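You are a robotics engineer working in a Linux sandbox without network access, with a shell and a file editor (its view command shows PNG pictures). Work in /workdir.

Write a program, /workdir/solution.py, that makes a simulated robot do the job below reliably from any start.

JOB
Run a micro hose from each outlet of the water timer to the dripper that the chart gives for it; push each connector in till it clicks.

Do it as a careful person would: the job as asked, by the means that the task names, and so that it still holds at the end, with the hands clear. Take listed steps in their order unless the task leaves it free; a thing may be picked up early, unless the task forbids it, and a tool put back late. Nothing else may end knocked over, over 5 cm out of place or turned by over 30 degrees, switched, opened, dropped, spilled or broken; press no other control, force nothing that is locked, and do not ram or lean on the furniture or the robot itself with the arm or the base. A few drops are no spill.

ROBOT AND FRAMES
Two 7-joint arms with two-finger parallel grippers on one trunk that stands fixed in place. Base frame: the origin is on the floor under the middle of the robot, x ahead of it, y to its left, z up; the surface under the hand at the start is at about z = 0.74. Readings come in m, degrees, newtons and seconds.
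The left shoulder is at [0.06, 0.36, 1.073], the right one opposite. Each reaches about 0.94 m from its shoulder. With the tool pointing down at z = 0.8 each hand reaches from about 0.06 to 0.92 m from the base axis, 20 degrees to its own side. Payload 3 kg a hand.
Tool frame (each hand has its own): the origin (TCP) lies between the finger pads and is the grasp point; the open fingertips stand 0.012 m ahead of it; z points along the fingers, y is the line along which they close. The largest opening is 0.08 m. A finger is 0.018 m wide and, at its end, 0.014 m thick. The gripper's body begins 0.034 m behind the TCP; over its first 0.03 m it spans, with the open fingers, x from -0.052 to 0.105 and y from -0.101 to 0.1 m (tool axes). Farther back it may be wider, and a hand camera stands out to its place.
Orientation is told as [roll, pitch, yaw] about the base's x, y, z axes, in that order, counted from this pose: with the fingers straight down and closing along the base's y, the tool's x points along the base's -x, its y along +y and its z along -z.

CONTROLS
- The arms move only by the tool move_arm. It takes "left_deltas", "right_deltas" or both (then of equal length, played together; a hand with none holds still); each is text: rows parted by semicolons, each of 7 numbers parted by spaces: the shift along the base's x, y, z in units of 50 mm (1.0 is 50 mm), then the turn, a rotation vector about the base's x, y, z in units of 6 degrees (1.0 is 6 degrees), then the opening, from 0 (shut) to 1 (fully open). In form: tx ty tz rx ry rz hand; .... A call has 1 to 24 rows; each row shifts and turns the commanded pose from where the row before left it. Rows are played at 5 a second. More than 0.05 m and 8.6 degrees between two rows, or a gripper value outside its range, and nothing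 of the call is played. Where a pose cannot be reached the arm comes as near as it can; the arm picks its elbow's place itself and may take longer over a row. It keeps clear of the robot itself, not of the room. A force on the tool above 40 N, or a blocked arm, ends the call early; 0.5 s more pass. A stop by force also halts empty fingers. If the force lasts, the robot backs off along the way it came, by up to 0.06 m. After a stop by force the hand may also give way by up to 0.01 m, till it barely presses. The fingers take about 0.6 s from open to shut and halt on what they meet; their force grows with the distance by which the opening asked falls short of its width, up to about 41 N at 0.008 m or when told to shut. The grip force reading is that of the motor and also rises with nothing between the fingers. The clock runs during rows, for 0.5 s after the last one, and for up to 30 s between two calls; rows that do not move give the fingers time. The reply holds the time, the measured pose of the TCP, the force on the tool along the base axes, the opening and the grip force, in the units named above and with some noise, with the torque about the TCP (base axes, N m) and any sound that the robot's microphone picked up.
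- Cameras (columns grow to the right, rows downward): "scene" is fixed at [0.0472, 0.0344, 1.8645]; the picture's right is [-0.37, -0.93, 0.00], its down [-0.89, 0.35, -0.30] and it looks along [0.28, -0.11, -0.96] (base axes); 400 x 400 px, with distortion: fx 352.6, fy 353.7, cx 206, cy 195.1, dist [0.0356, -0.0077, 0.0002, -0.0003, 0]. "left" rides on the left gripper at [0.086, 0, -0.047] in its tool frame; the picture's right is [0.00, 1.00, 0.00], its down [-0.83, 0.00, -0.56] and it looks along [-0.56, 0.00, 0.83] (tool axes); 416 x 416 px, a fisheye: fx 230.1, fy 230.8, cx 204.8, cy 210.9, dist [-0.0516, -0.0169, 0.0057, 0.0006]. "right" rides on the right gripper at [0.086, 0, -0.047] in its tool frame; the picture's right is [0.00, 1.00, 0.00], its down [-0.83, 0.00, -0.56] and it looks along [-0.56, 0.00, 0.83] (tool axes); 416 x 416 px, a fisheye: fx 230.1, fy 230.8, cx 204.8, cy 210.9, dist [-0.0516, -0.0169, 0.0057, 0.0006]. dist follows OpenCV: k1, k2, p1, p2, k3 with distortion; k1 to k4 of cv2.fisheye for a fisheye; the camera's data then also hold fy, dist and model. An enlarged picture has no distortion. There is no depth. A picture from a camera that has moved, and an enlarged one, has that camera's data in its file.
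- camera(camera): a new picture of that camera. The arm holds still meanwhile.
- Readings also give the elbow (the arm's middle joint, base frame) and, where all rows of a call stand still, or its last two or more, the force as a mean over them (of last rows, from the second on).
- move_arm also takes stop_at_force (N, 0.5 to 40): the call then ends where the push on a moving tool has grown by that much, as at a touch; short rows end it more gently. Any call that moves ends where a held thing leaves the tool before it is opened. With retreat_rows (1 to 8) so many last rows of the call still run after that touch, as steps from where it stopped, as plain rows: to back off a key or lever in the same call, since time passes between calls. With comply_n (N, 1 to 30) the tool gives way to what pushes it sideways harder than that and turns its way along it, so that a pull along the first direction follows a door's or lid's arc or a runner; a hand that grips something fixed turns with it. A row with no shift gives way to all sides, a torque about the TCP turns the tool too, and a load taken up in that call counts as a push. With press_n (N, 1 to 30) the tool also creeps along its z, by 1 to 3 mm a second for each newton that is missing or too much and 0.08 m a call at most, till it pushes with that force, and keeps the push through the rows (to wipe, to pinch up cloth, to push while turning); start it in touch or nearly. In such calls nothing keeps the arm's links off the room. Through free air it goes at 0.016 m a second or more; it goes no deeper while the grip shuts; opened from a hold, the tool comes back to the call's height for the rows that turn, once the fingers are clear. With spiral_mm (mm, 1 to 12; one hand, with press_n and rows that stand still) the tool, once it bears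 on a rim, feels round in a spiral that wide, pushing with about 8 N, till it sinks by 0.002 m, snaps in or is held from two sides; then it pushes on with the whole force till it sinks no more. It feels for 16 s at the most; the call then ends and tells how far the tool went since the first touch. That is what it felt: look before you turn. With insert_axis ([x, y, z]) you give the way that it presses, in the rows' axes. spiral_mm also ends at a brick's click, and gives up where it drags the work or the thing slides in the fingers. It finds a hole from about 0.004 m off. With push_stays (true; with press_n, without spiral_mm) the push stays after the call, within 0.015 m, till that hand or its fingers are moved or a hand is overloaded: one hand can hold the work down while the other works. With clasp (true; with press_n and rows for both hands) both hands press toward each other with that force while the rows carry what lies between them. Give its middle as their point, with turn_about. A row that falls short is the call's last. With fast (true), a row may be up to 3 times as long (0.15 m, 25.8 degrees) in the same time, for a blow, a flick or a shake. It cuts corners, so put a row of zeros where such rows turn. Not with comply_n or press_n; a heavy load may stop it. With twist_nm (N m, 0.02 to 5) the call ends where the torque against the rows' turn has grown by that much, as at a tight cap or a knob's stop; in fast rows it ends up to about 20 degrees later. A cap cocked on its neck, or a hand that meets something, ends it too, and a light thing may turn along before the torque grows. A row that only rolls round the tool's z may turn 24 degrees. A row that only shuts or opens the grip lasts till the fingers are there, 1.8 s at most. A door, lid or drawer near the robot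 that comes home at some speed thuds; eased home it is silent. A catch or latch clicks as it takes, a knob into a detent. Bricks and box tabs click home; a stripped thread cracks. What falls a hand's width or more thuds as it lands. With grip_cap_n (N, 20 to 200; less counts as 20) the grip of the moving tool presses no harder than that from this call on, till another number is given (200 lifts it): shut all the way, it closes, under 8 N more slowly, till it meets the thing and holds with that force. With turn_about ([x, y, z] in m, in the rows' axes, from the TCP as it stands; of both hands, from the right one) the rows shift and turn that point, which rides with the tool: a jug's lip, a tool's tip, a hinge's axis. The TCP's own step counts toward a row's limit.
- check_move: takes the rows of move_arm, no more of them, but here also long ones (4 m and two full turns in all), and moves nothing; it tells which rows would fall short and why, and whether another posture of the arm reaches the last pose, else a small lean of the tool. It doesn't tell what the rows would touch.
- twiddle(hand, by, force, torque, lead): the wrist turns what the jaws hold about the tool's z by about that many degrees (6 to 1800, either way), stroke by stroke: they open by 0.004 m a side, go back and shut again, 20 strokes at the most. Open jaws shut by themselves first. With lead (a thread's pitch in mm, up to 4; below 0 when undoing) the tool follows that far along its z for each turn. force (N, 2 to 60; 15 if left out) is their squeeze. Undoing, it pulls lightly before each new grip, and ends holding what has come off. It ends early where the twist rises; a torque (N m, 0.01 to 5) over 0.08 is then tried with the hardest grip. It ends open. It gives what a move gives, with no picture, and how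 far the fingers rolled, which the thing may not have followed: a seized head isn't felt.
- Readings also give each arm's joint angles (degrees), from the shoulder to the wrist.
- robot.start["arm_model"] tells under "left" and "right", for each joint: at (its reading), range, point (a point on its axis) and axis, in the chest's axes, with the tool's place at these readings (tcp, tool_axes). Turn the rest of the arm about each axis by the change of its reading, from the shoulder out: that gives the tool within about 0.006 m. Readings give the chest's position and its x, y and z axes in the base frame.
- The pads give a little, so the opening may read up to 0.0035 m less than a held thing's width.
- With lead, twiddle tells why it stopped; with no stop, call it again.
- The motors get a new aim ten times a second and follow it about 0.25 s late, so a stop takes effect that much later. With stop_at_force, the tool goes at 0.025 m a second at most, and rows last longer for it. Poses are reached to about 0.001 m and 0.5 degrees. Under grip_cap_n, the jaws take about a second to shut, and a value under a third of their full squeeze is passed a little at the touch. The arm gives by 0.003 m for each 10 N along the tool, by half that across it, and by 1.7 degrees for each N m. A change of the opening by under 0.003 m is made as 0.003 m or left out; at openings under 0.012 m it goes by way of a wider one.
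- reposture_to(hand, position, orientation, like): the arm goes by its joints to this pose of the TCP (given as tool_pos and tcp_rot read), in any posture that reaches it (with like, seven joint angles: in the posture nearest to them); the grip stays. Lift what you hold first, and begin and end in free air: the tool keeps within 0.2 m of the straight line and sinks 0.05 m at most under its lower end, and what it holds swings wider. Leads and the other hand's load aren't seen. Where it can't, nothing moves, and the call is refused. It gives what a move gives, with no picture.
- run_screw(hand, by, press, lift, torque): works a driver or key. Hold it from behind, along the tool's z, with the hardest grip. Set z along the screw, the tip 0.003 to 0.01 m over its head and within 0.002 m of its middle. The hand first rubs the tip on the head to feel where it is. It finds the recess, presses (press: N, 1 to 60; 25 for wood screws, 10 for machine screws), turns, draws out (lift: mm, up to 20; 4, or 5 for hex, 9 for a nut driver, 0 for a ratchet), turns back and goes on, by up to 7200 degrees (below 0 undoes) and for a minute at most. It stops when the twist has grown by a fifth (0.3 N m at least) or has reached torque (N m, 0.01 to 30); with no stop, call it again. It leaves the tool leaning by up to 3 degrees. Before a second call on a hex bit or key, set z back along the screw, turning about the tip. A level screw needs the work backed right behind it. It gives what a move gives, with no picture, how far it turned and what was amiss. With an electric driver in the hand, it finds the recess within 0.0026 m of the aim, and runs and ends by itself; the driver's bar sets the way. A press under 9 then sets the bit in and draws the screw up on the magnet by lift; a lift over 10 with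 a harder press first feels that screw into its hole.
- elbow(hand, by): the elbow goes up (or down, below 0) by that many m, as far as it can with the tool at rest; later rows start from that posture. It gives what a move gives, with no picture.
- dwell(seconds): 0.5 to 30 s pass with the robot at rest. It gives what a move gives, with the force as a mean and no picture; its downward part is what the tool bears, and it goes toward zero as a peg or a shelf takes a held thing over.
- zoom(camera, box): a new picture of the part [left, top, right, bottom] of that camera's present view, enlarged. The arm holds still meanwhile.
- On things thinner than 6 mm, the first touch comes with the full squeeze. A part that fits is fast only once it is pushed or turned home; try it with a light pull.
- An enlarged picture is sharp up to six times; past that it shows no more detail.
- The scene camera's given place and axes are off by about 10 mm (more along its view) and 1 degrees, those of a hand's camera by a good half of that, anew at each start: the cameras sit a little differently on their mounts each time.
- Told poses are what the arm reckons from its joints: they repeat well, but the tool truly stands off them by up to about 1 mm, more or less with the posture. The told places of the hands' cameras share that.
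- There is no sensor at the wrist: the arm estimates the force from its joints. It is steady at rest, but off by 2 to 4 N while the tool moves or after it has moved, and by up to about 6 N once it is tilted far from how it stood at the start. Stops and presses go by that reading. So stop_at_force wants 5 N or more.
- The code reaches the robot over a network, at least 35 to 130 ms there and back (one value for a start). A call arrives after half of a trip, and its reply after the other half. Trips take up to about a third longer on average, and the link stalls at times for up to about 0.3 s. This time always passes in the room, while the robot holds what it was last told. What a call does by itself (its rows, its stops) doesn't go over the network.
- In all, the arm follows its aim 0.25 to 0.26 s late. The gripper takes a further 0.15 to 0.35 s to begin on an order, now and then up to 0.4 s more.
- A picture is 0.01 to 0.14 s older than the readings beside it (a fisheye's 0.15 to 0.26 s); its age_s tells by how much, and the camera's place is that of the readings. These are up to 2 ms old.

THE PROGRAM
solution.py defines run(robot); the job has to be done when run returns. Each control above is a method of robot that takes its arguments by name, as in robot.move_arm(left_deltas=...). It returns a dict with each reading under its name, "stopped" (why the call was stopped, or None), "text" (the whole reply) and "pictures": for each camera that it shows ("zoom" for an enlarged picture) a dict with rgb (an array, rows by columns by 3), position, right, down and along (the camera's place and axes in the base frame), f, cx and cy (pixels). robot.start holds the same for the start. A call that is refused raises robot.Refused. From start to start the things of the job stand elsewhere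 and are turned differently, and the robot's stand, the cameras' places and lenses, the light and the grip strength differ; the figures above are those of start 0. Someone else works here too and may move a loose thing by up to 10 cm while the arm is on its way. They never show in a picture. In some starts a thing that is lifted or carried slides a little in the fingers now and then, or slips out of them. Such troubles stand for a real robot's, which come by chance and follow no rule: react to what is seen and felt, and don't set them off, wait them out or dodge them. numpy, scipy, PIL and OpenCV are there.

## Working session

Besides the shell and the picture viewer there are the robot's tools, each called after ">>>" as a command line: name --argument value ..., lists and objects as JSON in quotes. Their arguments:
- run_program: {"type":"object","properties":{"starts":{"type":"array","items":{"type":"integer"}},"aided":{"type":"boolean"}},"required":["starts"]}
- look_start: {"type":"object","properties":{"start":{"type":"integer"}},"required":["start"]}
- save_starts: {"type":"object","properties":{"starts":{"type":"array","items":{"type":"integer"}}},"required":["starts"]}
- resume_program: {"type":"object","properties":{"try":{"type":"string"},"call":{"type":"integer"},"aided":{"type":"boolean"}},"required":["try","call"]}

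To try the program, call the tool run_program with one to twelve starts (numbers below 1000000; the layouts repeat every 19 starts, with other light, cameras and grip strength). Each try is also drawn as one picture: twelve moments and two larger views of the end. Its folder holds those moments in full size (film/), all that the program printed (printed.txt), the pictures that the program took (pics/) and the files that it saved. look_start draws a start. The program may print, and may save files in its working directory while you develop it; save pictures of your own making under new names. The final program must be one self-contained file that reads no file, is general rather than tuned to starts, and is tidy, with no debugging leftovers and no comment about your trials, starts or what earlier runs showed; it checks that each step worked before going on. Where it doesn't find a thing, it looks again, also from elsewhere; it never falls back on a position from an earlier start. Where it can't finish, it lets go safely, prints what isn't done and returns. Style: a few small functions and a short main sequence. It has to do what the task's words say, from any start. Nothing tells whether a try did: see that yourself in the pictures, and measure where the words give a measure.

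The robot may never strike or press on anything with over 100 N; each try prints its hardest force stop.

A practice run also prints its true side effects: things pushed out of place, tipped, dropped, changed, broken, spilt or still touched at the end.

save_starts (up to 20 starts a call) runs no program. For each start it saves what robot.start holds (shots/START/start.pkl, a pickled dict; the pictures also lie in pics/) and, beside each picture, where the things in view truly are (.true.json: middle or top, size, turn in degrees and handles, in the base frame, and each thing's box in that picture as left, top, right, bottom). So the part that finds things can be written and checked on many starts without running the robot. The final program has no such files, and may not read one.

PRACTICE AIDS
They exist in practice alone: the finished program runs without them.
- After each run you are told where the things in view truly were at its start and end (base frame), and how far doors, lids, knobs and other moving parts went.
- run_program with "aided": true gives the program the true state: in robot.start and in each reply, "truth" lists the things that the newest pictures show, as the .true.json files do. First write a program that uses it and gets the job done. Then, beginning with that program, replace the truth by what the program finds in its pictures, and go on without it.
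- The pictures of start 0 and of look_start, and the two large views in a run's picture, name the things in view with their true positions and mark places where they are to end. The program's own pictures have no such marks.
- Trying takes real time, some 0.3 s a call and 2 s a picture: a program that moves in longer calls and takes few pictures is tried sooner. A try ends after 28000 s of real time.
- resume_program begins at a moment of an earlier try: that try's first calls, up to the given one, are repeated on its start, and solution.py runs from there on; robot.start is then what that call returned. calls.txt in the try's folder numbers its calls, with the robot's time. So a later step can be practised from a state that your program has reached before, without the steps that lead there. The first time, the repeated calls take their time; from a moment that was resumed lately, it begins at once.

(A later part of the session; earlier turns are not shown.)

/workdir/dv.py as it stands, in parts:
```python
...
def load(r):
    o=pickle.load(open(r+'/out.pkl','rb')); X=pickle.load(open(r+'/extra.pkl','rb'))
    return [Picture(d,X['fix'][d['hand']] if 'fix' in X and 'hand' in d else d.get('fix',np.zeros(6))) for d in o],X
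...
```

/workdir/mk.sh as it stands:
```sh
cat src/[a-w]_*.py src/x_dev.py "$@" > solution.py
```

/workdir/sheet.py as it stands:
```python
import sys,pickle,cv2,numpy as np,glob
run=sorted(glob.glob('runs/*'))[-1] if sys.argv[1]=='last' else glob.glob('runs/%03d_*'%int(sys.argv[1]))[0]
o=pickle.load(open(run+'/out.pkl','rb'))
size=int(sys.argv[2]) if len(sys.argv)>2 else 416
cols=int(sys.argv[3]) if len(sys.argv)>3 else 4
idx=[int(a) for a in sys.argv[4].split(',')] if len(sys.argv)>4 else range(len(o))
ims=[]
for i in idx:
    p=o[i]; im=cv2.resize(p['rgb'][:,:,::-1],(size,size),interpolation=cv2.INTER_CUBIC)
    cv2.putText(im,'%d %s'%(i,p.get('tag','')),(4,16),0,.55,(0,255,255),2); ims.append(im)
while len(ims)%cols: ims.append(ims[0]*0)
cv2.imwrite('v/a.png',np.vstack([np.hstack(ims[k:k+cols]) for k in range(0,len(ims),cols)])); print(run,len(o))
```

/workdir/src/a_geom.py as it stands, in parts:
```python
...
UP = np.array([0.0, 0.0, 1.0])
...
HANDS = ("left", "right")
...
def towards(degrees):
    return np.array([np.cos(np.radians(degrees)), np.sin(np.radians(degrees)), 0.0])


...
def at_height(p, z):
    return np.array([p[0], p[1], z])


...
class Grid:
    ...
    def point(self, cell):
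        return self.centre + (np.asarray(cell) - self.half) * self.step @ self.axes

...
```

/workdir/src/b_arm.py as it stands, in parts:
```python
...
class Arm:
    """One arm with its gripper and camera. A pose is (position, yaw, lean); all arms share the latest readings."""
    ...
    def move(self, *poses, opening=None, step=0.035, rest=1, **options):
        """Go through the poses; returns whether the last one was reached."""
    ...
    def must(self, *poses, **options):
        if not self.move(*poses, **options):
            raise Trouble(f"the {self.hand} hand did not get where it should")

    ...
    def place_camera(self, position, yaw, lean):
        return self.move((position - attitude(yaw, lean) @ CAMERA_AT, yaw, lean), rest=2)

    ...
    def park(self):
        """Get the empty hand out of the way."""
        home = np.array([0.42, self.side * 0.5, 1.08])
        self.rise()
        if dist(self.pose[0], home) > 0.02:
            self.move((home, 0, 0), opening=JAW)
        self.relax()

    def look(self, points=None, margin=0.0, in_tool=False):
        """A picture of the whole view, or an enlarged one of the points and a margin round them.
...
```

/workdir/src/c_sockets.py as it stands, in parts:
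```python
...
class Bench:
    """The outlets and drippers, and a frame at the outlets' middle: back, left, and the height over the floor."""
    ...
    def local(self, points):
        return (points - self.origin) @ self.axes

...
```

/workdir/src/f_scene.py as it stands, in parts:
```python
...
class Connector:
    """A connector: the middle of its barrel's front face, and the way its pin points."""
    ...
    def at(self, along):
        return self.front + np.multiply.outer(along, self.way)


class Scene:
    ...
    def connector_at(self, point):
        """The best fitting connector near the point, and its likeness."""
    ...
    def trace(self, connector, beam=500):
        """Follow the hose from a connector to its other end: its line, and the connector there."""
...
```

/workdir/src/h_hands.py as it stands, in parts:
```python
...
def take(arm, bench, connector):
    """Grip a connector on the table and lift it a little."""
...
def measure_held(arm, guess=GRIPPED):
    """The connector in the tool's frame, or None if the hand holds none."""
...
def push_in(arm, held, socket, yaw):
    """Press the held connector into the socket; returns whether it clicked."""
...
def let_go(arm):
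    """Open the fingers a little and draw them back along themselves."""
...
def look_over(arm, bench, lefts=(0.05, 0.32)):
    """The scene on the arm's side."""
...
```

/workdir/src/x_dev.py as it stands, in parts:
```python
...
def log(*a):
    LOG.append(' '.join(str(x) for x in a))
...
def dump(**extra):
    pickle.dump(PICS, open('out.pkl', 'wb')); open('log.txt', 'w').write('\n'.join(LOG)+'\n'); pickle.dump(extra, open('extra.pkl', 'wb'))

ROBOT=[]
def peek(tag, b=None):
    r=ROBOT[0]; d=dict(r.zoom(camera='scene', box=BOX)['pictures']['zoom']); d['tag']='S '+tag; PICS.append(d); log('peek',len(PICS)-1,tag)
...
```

View /workdir/v/a.png

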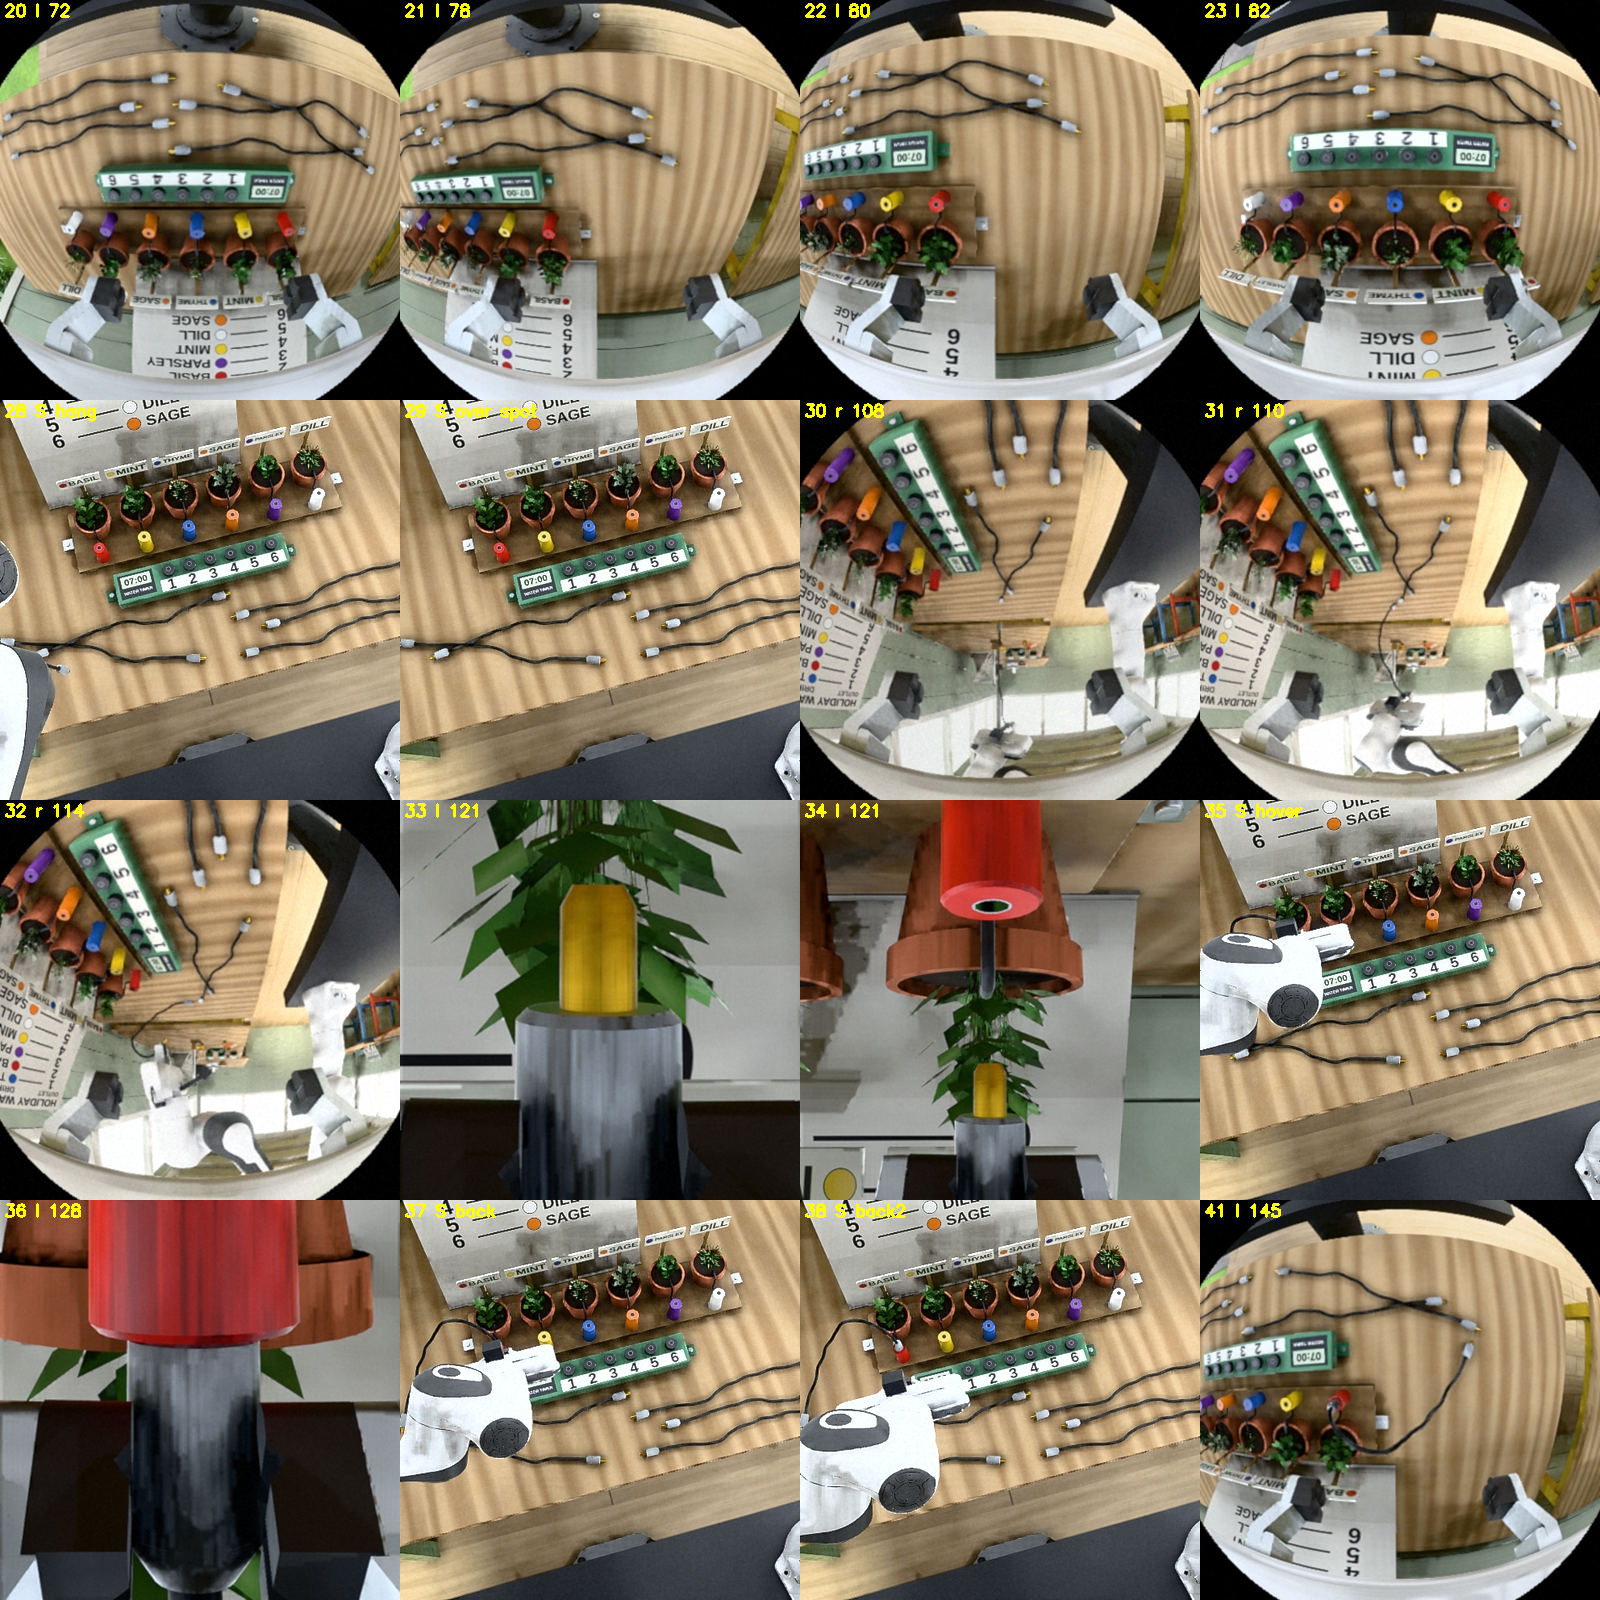

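View /workdir/start0/pics/000_scene.png

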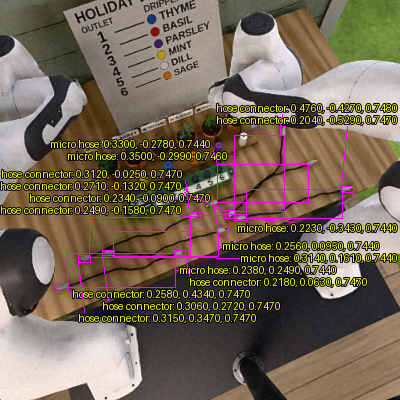

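```bash
cd /workdir && tail -32 runs/017_start12/calls.txt | cut -c1-150
```

```text
74 114.2 s move_arm
75 114.3 s camera
76 115.4 s move_arm
77 118.8 s move_arm
78 121.3 s move_arm
79 121.5 s zoom
80 121.6 s zoom
81 121.8 s zoom
82 123.4 s move_arm
83 127.7 s move_arm
84 127.8 s zoom
85 129.1 s move_arm
86 130.5 s move_arm
87 130.7 s zoom
88 132.3 s move_arm
89 132.4 s zoom
90 133.8 s move_arm
91 136.2 s move_arm
92 136.3 s camera
93 139.9 s reposture_to
94 142.5 s move_arm
95 142.6 s camera
96 144.6 s move_arm
97 144.8 s camera
98 147.4 s move_arm
99 147.5 s camera
100 153.2 s move_arm
101 153.3 s zoom
102 156.1 s move_arm
103 156.2 s zoom
104 157.2 s move_arm
105 158.8 s move_arm
```

```bash
cd /workdir && cat >> src/x_dev.py <<'EOF'
def restore(robot, run):
    """dev only: arms and bench of an earlier run"""
    X=pickle.load(open('/workdir/runs/%s/extra.pkl'%run,'rb')); ROBOT.append(robot)
    readings=dict(robot.start); arms=[Arm(robot,h,readings) for h in HANDS]
    for a in arms: a.fix[:]=X['fix'][a.hand]
    return arms,Bench(X['S'][:6],X['S'][6:]),X
EOF
python - <<'EOF'
import pickle,numpy as np
X=pickle.load(open('/workdir/runs/017_start12/extra.pkl','rb'))
open('/workdir/e6.py','w').write('''
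S=np.array(%r); FIX=%r
def run(robot):
  X={}; ROBOT.append(robot)
  try:
    readings=dict(robot.start); arms=[Arm(robot,h,readings) for h in HANDS]; L,R=arms
    for a in arms: a.fix[:]=FIX[a.hand]
    b=Bench(S[:6],S[6:]); X.update(S=S,fix={'left':L.fix,'right':R.fix})
    arm=L
    sc=look_over(arm,b)
    line,c=sc.trace(Connector(b.drippers[0],-UP)); log('tail',c, line[::5])
    c,_=sc.connector_at(c.at(-0.013)); log(c,_)
    take(arm,b,c); held=measure_held(arm); peek('taken')
    o=R; o.place_camera(b.point(-0.15,-0.2,1.0),80,35); o.look()
    p,yaw,lean=arm.pose; s=b.outlets[1]
    arm.must((at_height(p+0.05*towards(yaw),0.93),yaw,lean),step=0.02); o.look(); peek('up')
    arm.must((b.point(-0.08,0.25,0.95),yaw/2,0),step=0.02); o.look(); peek('mid')
    o.place_camera(b.point(-0.1,-0.3,1.0),80,45)
    arm.must((b.point(-0.06,0.063,0.9),b.yaw,35),step=0.02); o.look(); peek('near')
    print(push_in(arm,held,s,b.yaw)); o.look()
    let_go(arm); o.look(); arm.park(); o.look(); peek('end'); o.park()
    sc=look_over(arm,b); line,c=sc.trace(Connector(b.drippers[0],-UP)); log('loop',c, b.local(line[::3]))
    arm.move((b.point(-0.2,0.1,0.95),0,60)); arm.look()
    arm.park()
  finally: dump(**X)
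'''%(X['S'].tolist(),{k:v.tolist() for k,v in X['fix'].items()}))
EOF
sh mk.sh e6.py
```

```text
(no output)
```

>>> resume_program --try "017_start12" --call 93

```text
start 12: the program ran to its end; ended at 234 s after 68 calls; force stops 0; side effects: none; picture: runs/018_start12/film.png
truly, at the start (base frame, m): micro hose middle [0.403, 0.171, 0.746]; hose connector middle [0.466, 0.347, 0.747], turned 162.0 degrees; hose connector middle [0.343, -0.005, 0.747], turned -17.0 degrees; micro hose middle [0.324, -0.292, 0.744]; hose connector middle [0.325, -0.105, 0.747], turned 179.0 degrees; hose connector middle [0.323, -0.478, 0.747], turned 179.0 degrees; micro hose middle [0.367, 0.11, 0.744]; hose connector middle [0.384, 0.29, 0.747], turned 160.0 degrees; hose connector middle [0.37, -0.074, 0.747], turned 175.0 degrees; micro hose middle [0.366, -0.348, 0.744]; hose connector middle [0.368, -0.161, 0.747], turned 179.0 degrees; hose connector middle [0.365, -0.534, 0.747], turned 179.0 degrees; micro hose middle [0.44, 0.101, 0.745]; hose connector middle [0.427, 0.287, 0.748], turned -86.0 degrees; hose connector middle [0.449, -0.084, 0.747], turned -171.0 degrees; micro hose middle [0.412, -0.294, 0.744]
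truly, at the end (base frame, m): micro hose middle [0.402, 0.172, 0.744]; hose connector middle [0.466, 0.347, 0.748], turned 161.0 degrees; hose connector middle [0.337, -0.003, 0.748], turned -19.0 degrees; micro hose middle [0.324, -0.292, 0.744]; hose connector middle [0.325, -0.105, 0.747], turned 179.0 degrees; hose connector middle [0.323, -0.478, 0.747], turned 179.0 degrees; micro hose middle [0.563, 0.044, 0.889]; hose connector middle [0.59, 0.125, 0.808], turned 1.0 degrees; hose connector middle [0.518, -0.037, 0.792], turned -165.0 degrees; micro hose middle [0.366, -0.348, 0.744]; hose connector middle [0.368, -0.161, 0.747], turned 179.0 degrees; hose connector middle [0.365, -0.534, 0.747], turned 179.0 degrees; micro hose middle [0.44, 0.101, 0.745]; hose connector middle [0.427, 0.287, 0.748], turned -86.0 degrees; hose connector middle [0.449, -0.084, 0.747], turned -171.0 degrees; micro hose middle [0.412, -0.294, 0.744]
True
```

```bash
cd /workdir && cut -c1-260 runs/018_start12/log.txt | tail -62; python -c "
import pickle
o=pickle.load(open('runs/018_start12/out.pkl','rb')); print([(i,p['tag']) for i,p in enumerate(o)])"; python sheet.py 18 400 4 2,8,9,10,11,12,13,14,15,18,20,22,23,24,25,30
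```

```text
refit 4 Connector(front=array([0.501 , 0.3465, 0.7466]), way=array([-0.7813,  0.4407, -0.4421])) 0.89 0.91 moved [-1.7307 -0.8602  7.3511]
    move l 156.7 [0.5162, 0.3383, 0.7831] [-0.2, 44.6, -29.7] F [0.0, 1.0, 1.1] w 0.0276 q [2, 37, 7, 111, -19, 76, -8] 
refit 5 Connector(front=array([0.5012, 0.3459, 0.7476]), way=array([-0.8352,  0.4741, -0.2787])) 0.78 0.79 moved [ 0.17   -0.623   1.0304]
    move l 157.8 [0.5181, 0.3368, 0.7794] [-0.2, 44.6, -29.7] F [-0.2, 1.5, 1.4] w 0.0276 q [2, 38, 7, 111, -19, 76, -8] 
    move l 159.2 [0.518, 0.337, 0.7635] [-0.2, 44.6, -29.7] F [-1.0, 0.6, 2.2] w 0.0276 q [2, 40, 7, 110, -19, 74, -8] 
refit 6 Connector(front=array([0.5029, 0.3442, 0.747 ]), way=array([-0.8685,  0.4956, -0.0104])) 0.88 0.45 moved [ 1.6978 -1.7379 -0.5881]
    move l 160.5 [0.5194, 0.3352, 0.7636] [-0.2, 44.6, -29.7] F [-0.4, 0.9, -0.2] w 0.0276 q [2, 40, 7, 110, -19, 74, -8] 
    move l 161.8 [0.5202, 0.3354, 0.7634] [-0.2, 44.6, -29.7] F [0.5, 1.4, 0.6] w 0.0123 q [2, 40, 7, 110, -19, 74, -8] 
    move l 163.4 [0.52, 0.3354, 0.8138] [-0.2, 44.6, -29.7] F [0.6, 1.0, 0.8] w 0.0123 q [2, 34, 7, 111, -18, 79, -9] 
held 7 [10.3801 -0.2926 32.2365] 45.8 0.89 0.75 0.0123
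peek 8 taken
    move r 167.4 [0.3842, -0.2042, 1.0097] [-0.2, -35.1, 79.9] F [1.1, -2.6, -1.5] w 0.0801 q [51, -44, -40, 170, 9, 30, -72] 
    move l 169.7 [0.564, 0.3111, 0.9295] [-0.2, 44.6, -29.7] F [0.7, 0.6, -0.3] w 0.012 q [4, 29, 8, 99, -16, 95, -12] 
peek 11 up
    move l 173.0 [0.4381, 0.1506, 0.9492] [0.2, 0.0, -15.1] F [-1.5, 0.7, 1.7] w 0.012 q [10, -9, 19, 149, 4, 40, 11] 
peek 13 mid
    move r 175.1 [0.4334, -0.3073, 1.0262] [0.2, -44.9, 80.0] F [0.8, -3.3, -2.2] w 0.0801 q [49, -48, -59, 160, 8, 42, -88] 
    move l 177.9 [0.4586, -0.0365, 0.8994] [0.4, -35.2, -0.6] F [-1.1, 0.5, -0.1] w 0.012 q [23, 15, 24, 132, -78, 31, 113] 
peek 15 near
    move l 182.0 [0.502, -0.0364, 0.848] [0.5, -46.1, -0.5] F [-3.6, -1.4, -0.8] w 0.012 q [108, 52, -62, 134, -17, -7, 84] 
held 16 [11.2347 -0.2369 31.2998] 45.9 0.89 0.48 0.012
peek 18 hover
    move l 184.1 [0.5023, -0.0365, 0.8162] [0.5, -46.0, -0.5] F [-4.1, 0.4, 0.9] w 0.012 q [105, 56, -59, 132, -15, -9, 86] 
    move l 189.3 [0.5008, -0.037, 0.7985] [-0.6, -54.8, 0.6] F [-3.0, -0.9, 1.0] w 0.0114 q [113, 71, -61, 132, -6, -13, 92] ['the left tool went since the first touch: [-0.0014, -0.0002, -0.0118]', 'heard: snap', 'stopped in row 3 (left hand): it sank and bea
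sunk [ 1.2417  0.1098 15.4763] snap
    move l 190.9 [0.5008, -0.037, 0.7985] [-0.6, -54.8, 0.6] F [-3.1, -0.8, 0.4] w 0.0243 q [113, 71, -61, 132, -6, -13, 92] 
    move l 192.3 [0.4683, -0.0377, 0.8219] [0.1, -54.9, 0.0] F [-3.6, -0.5, -0.5] w 0.0243 q [120, 67, -64, 137, -6, -11, 91] 
peek 21 back
    move l 194.0 [0.3709, -0.0367, 0.8902] [0.2, -54.8, 0.0] F [-2.5, -0.3, -1.2] w 0.0243 q [144, 58, -74, 150, -3, 0, 88] 
peek 22 back2
    move l 195.8 [0.3699, -0.0372, 1.0506] [0.2, -54.6, -0.1] F [-2.8, -0.1, -0.7] w 0.0243 q [164, 49, -103, 150, -4, 16, 71] 
    move l 200.2 [0.4201, 0.5007, 1.0805] [0.0, 0.1, -0.1] F [-1.0, 1.0, 0.4] w 0.0801 q [110, 40, -137, 145, 28, 70, -45] 
    repo l 205.0 [0.4201, 0.5005, 1.0808] [-0.2, 0.1, -0.1] F [-1.4, -0.2, 0.9] w 0.0801 q [2, -31, -22, 146, -12, 64, -11] 
peek 25 end
    move r 206.1 [0.433, -0.3072, 1.0501] [0.2, -44.8, 80.1] F [0.5, -3.6, -2.5] w 0.0801 q [47, -49, -56, 159, 7, 46, -85] 
    move r 209.7 [0.4196, -0.5007, 1.0791] [0.2, 0.3, 0.0] F [-0.3, -1.3, 0.7] w 0.0801 q [-3, -30, -17, 146, -9, 64, -13] 
    move l 213.9 [0.4038, -0.0498, 1.0512] [0.2, 0.0, -0.2] F [-1.5, 0.4, 0.8] w 0.0801 q [26, -1, 24, 123, 0, 58, 50] 
    move l 216.7 [0.4043, 0.2208, 1.0511] [0.2, 0.0, -0.1] F [-2.7, 0.9, 0.2] w 0.0801 q [16, -30, 6, 151, 3, 59, 19] 
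    move l 218.8 [0.5726, 0.2206, 1.0452] [0.0, 20.0, -0.2] F [0.2, 1.0, 1.5] w 0.0801 q [12, 10, 2, 107, 4, 83, 12] 
    move l 221.5 [0.5722, -0.0492, 1.0448] [0.1, 20.0, -0.2] F [-1.0, 0.5, -0.5] w 0.0801 q [28, 32, 10, 75, 6, 89, 36] 
scene [26, 27, 28, 29]
loop Connector(front=array([ 0.5841, -0.1265,  0.9669]), way=array([ 0.3699, -0.9156, -0.1573])) [[0.0718 0.225  0.8262]
 [0.0724 0.2223 0.8466]
 [0.0757 0.2204 0.8668]
 [0.0789 0.2155 0.8865]
 [0.0785 0.2064 0.9046]
 [0.0726 0.1938 0.9197]
 [0.0661 0.1825 0.9355]
 [0.0612 0.1719 0.9525]
 [0.0582 0.1593 0.9685]
 [0.0494 0.1435 0.978 ]
 [0.0451 0.1257 0.9873]
 [0.0422 0.1066 0.9943]
 [0.0393 0.0866 0.9973]
 [0.0401 0.0665 0.9935]
 [0.0434 0.048  0.9854]
 [0.047  0.0294 0.9775]
 [0.0522 0.0099 0.9734]]
    move l 226.4 [0.3185, 0.0012, 0.9493] [0.3, -60.3, 0.0] F [-2.8, -0.4, -1.7] w 0.0801 q [-14, -54, 87, 160, -30, 9, 108] 
    move l 228.0 [0.3181, 0.0009, 1.049] [0.4, -60.0, -0.2] F [-2.0, -0.8, -0.4] w 0.0801 q [1, -51, 67, 160, -26, 20, 91] 
    move l 231.8 [0.4194, 0.5002, 1.0788] [0.1, -0.3, 0.0] F [-1.6, 0.2, 0.6] w 0.0801 q [39, -49, -51, 144, -38, 75, 11] 
    repo l 233.8 [0.4191, 0.4999, 1.0786] [0.1, -0.4, -0.2] F [-1.3, 0.5, 0.6] w 0.0801 q [0, -31, -19, 147, -11, 63, -12] 
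[(0, 'l 141'), (1, 'l 144'), (2, 'l 146'), (3, 'l 149'), (4, 'l 154'), (5, 'l 157'), (6, 'l 159'), (7, 'l 163'), (8, 'S taken'), (9, 'r 167'), (10, 'r 170'), (11, 'S up'), (12, 'r 173'), (13, 'S mid'), (14, 'r 178'), (15, 'S near'), (16, 'l 182'), (17, 'l 182'), (18, 'S hover'), (19, 'l 189'), (20, 'r 189'), (21, 'S back'), (22, 'S back2'), (23, 'r 196'), (24, 'r 205'), (25, 'S end'), (26, 'l 214'), (27, 'l 217'), (28, 'l 219'), (29, 'l 222'), (30, 'l 226')]
runs/018_start12 31
```

View /workdir/v/a.png

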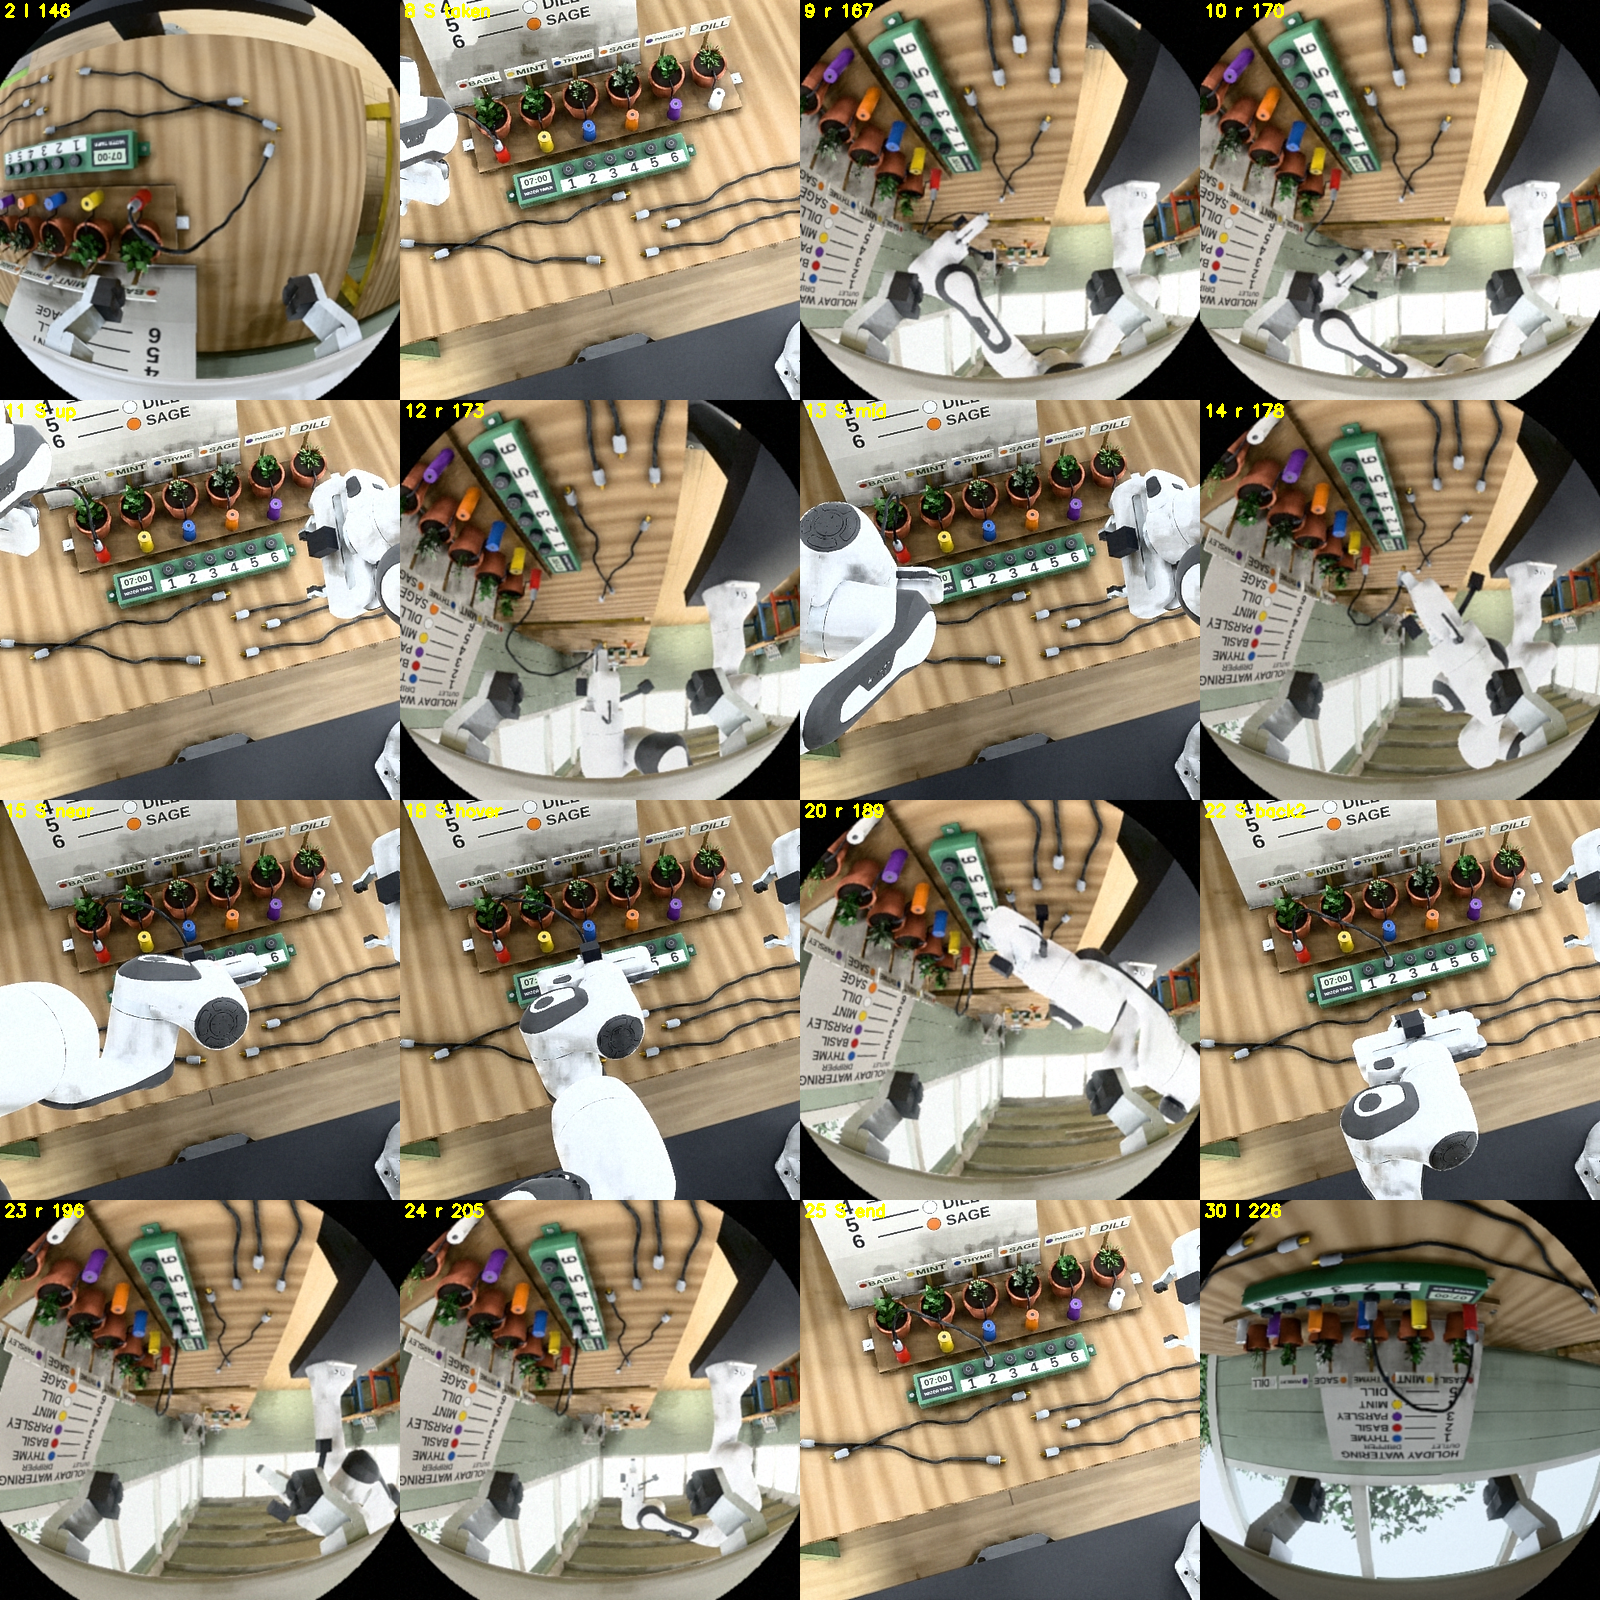

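```bash
cd /workdir && head -24 runs/018_start12/log.txt | cut -c1-200; python - <<'EOF'
import pickle,glob
d=pickle.load(open(sorted(glob.glob('shots/*/start.pkl'))[0],'rb'))
m=d['arm_model']
for h in ('left','right'):
    print(h, m[h].keys() if hasattr(m[h],'keys') else type(m[h]))
    print(m[h])
EOF
grep -rh -i -A3 "fall short" runs/*/printed.txt runs/*/log.txt | head -12 | cut -c1-400
```

```text
    move l 141.3 [0.4034, -0.05, 1.0524] [-0.1, -0.3, 0.1] F [-1.5, -0.1, 1.0] w 0.0795 q [10, -2, 40, 123, 1, 58, 49] 
    move l 144.1 [0.4036, 0.2208, 1.0525] [0.0, -0.3, 0.0] F [-2.1, 0.9, 1.1] w 0.0795 q [5, -32, 17, 152, 10, 59, 14] 
    move l 146.2 [0.5725, 0.221, 1.046] [-0.1, 19.5, -0.3] F [-0.5, 0.3, 0.7] w 0.0795 q [0, 10, 15, 107, 2, 82, 14] 
    move l 149.0 [0.5723, -0.0502, 1.0454] [0.1, 19.6, -0.2] F [-0.7, 0.9, 1.1] w 0.0795 q [20, 33, 22, 76, 0, 89, 39] 
scene [0, 1, 2, 3]
tail Connector(front=array([0.5015, 0.3467, 0.7386]), way=array([-0.6728,  0.4207, -0.6086])) [[0.5898 0.125  0.8262]
 [0.5971 0.1343 0.8572]
 [0.6101 0.1577 0.8783]
 [0.6231 0.1864 0.8903]
 [0.6223 0.216  0.8765]
 [0.6129 0.2385 0.8525]
 [0.6012 0.2611 0.8301]
 [0.5873 0.2812 0.8062]
 [0.5681 0.2991 0.7845]
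 [0.5433 0.3188 0.7712]
 [0.519  0.3357 0.7544]]
Connector(front=array([0.5028, 0.3474, 0.7393]), way=array([-0.6743,  0.4648, -0.5739])) 0.6790211636110037
    move l 153.7 [0.5157, 0.3389, 0.8677] [0.1, 9.7, -34.7] F [-1.9, -0.2, -0.1] w 0.0276 q [-4, 9, 8, 140, -10, 40, -23] 
refit 4 Connector(front=array([0.501 , 0.3465, 0.7466]), way=array([-0.7813,  0.4407, -0.4421])) 0.89 0.91 moved [-1.7307 -0.8602  7.3511]
    move l 156.7 [0.5162, 0.3383, 0.7831] [-0.2, 44.6, -29.7] F [0.0, 1.0, 1.1] w 0.0276 q [2, 37, 7, 111, -19, 76, -8] 
refit 5 Connector(front=array([0.5012, 0.3459, 0.7476]), way=array([-0.8352,  0.4741, -0.2787])) 0.78 0.79 moved [ 0.17   -0.623   1.0304]
    move l 157.8 [0.5181, 0.3368, 0.7794] [-0.2, 44.6, -29.7] F [-0.2, 1.5, 1.4] w 0.0276 q [2, 38, 7, 111, -19, 76, -8] 
    move l 159.2 [0.518, 0.337, 0.7635] [-0.2, 44.6, -29.7] F [-1.0, 0.6, 2.2] w 0.0276 q [2, 40, 7, 110, -19, 74, -8] 
refit 6 Connector(front=array([0.5029, 0.3442, 0.747 ]), way=array([-0.8685,  0.4956, -0.0104])) 0.88 0.45 moved [ 1.6978 -1.7379 -0.5881]
left dict_keys(['at', 'range', 'point', 'axis', 'slides', 'tcp', 'tool_axes'])
{'at': [6.97, 13.16, 4.73, 111.89, -1.31, 55.0, 12.33], 'range': [[-164.0, 164.0], [-99.0, 99.0], [-164.0, 164.0], [6.0, 174.0], [-164.0, 164.0], [-33.0, 179.0], [-209.0, 119.0]], 'point': [[0.06, 0.36, 0.0], [0.06, 0.36, 0.0], [0.1314, 0.3513, 0.3077], [0.21, 0.3348, 0.289], [0.564, 0.2594, 0.1363], [0.564, 0.2594, 0.1363], [0.6499, 0.2406, 0.0293]], 'axis': [[0.0, 0.0, -1.0], [0.1214, 0.9926, 0.0], [-0.2259, 0.0276, -0.9738], [0.2006, 0.9795, -0.0188], [-0.8003, 0.1749, 0.5735], [0.2135, 0.9769, 0.0], [0.0, 0.0, 1.0]], 'slides': [False, False, False, False, False, False, False], 'tcp': [0.6499, 0.2406, -0.0707], 'tool_axes': [[-1.0, -0.0001, 0.0], [-0.0001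, 1.0, 0.0], [0.0, 0.0, -1.0]]}
right dict_keys(['at', 'range', 'point', 'axis', 'slides', 'tcp', 'tool_axes'])
{'at': [7.4, -9.7, 5.49, 140.73, 1.2, 48.99, 12.07], 'range': [[-164.0, 164.0], [-99.0, 99.0], [-164.0, 164.0], [6.0, 174.0], [-164.0, 164.0], [-33.0, 179.0], [-209.0, 119.0]], 'point': [[0.06, -0.36, 0.0], [0.06, -0.36, 0.0], [0.0072, -0.3669, 0.3115], [0.0865, -0.3486, 0.3253], [0.4223, -0.2754, 0.1352], [0.4223, -0.2754, 0.1352], [0.5082, -0.2571, 0.0281]], 'axis': [[0.0, 0.0, 1.0], [-0.1288, 0.9917, 0.0], [-0.1671, -0.0217, 0.9857], [-0.2217, 0.975, -0.0161], [0.7374, 0.1568, -0.657], [-0.2083, 0.9781, -0.0004], [-0.001, -0.0006, -1.0]], 'slides': [False, False, False, False, False, False, False], 'tcp': [0.5081, -0.2572, -0.0719], 'tool_axes': [[-1.0, 0.0007, 0.001], [0.0007, 1.0, -0.0006], [-0.001, -0.0006, -1.0]]}
{'stopped': None, 'text': 'left hand would fall short: row 6 (row 6: the arm is stretched; short by 0.349 m and 22.0 degrees; no clear posture reaches the last pose from here)', 'left hand would fall short': 'row 6 (row 6: the arm is stretched; short by 0.349 m and 22.0 degrees; no clear posture reaches the last pose from here)', 'pictures': {}}
    move l 50.0 [0.2195, 0.0745, 0.8995] [0.0, 0.2, 82.1] F [-2.7, 0.6, -1.0] w 0.0277 q [20, -26, 49, 167, 35, 35, 119] 
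    move l 52.1 [0.2196, 0.0744, 0.7963] [-0.2, 44.8, 81.7] F [-2.1, 0.1, 1.7] w 0.0277 q [23, 9, 27, 164, 128, 37, 5] 
    move l 53.8 [0.2195, 0.0744, 0.7563] [-0.1, 44.8, 81.7] F [-2.2, 0.3, 1.6] w 0.0277 q [23, 20, 23, 160, 132, 38, -6] 
--
{'stopped': None, 'text': "left hand would fall short: row 1, 6 (row 1: the arm would meet the robot's body; short by 0.003 m and 2.0 degrees; no clear posture reaches the last pose from here)", 'left hand would fall short': "row 1, 6 (row 1: the arm would meet the robot's body; short by 0.003 m and 2.0 degrees; no clear posture reaches the last pose from here)", 'pictures': {}}
    move l 51.9 [0.3105, -0.0165, 0.9049] [0.7, 0.4, 108.3] F [-1.7, 1.7, -0.6] w 0.0284 q [-34, -70, 88, 140, 76, 77, 116] ["left hand out of reach, approached as far as the arm can: row 15 (row 15: the arm would meet the robot's body; short by 0.008 m and 4.0 degrees)"]
    move l 53.9 [0.3076, -0.0217, 0.7972] [-0.1, 45.0, 111.9] F [-0.9, 0.5, -0.7] w 0.0284 q [-36, -64, 114, 152, 153, 55, 74] 
    move l 55.5 [0.3074, -0.0211, 0.7566] [-0.1, 44.9, 111.9] F [-0.9, 1.9, -1.4] w 0.0284 q [-40, -67, 120, 149, 159, 56, 72] 
--
{'stopped': None, 'text': 'left hand would fall short: row 6 (row 6: the arm is stretched; short by 0.331 m and 32.0 degrees; no clear posture reaches the last pose from here)', 'left hand would fall short': 'row 6 (row 6: the arm is stretched; short by 0.331 m and 32.0 degrees; no clear posture reaches the last pose from here)', 'pictures': {}}
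    move l 54.2 [0.4984, -0.012, 0.8997] [0.3, 0.0, 96.4] F [-2.4, 1.8, -1.9] w 0.0281 q [85, 26, -46, 120, 27, 44, 118] 
```

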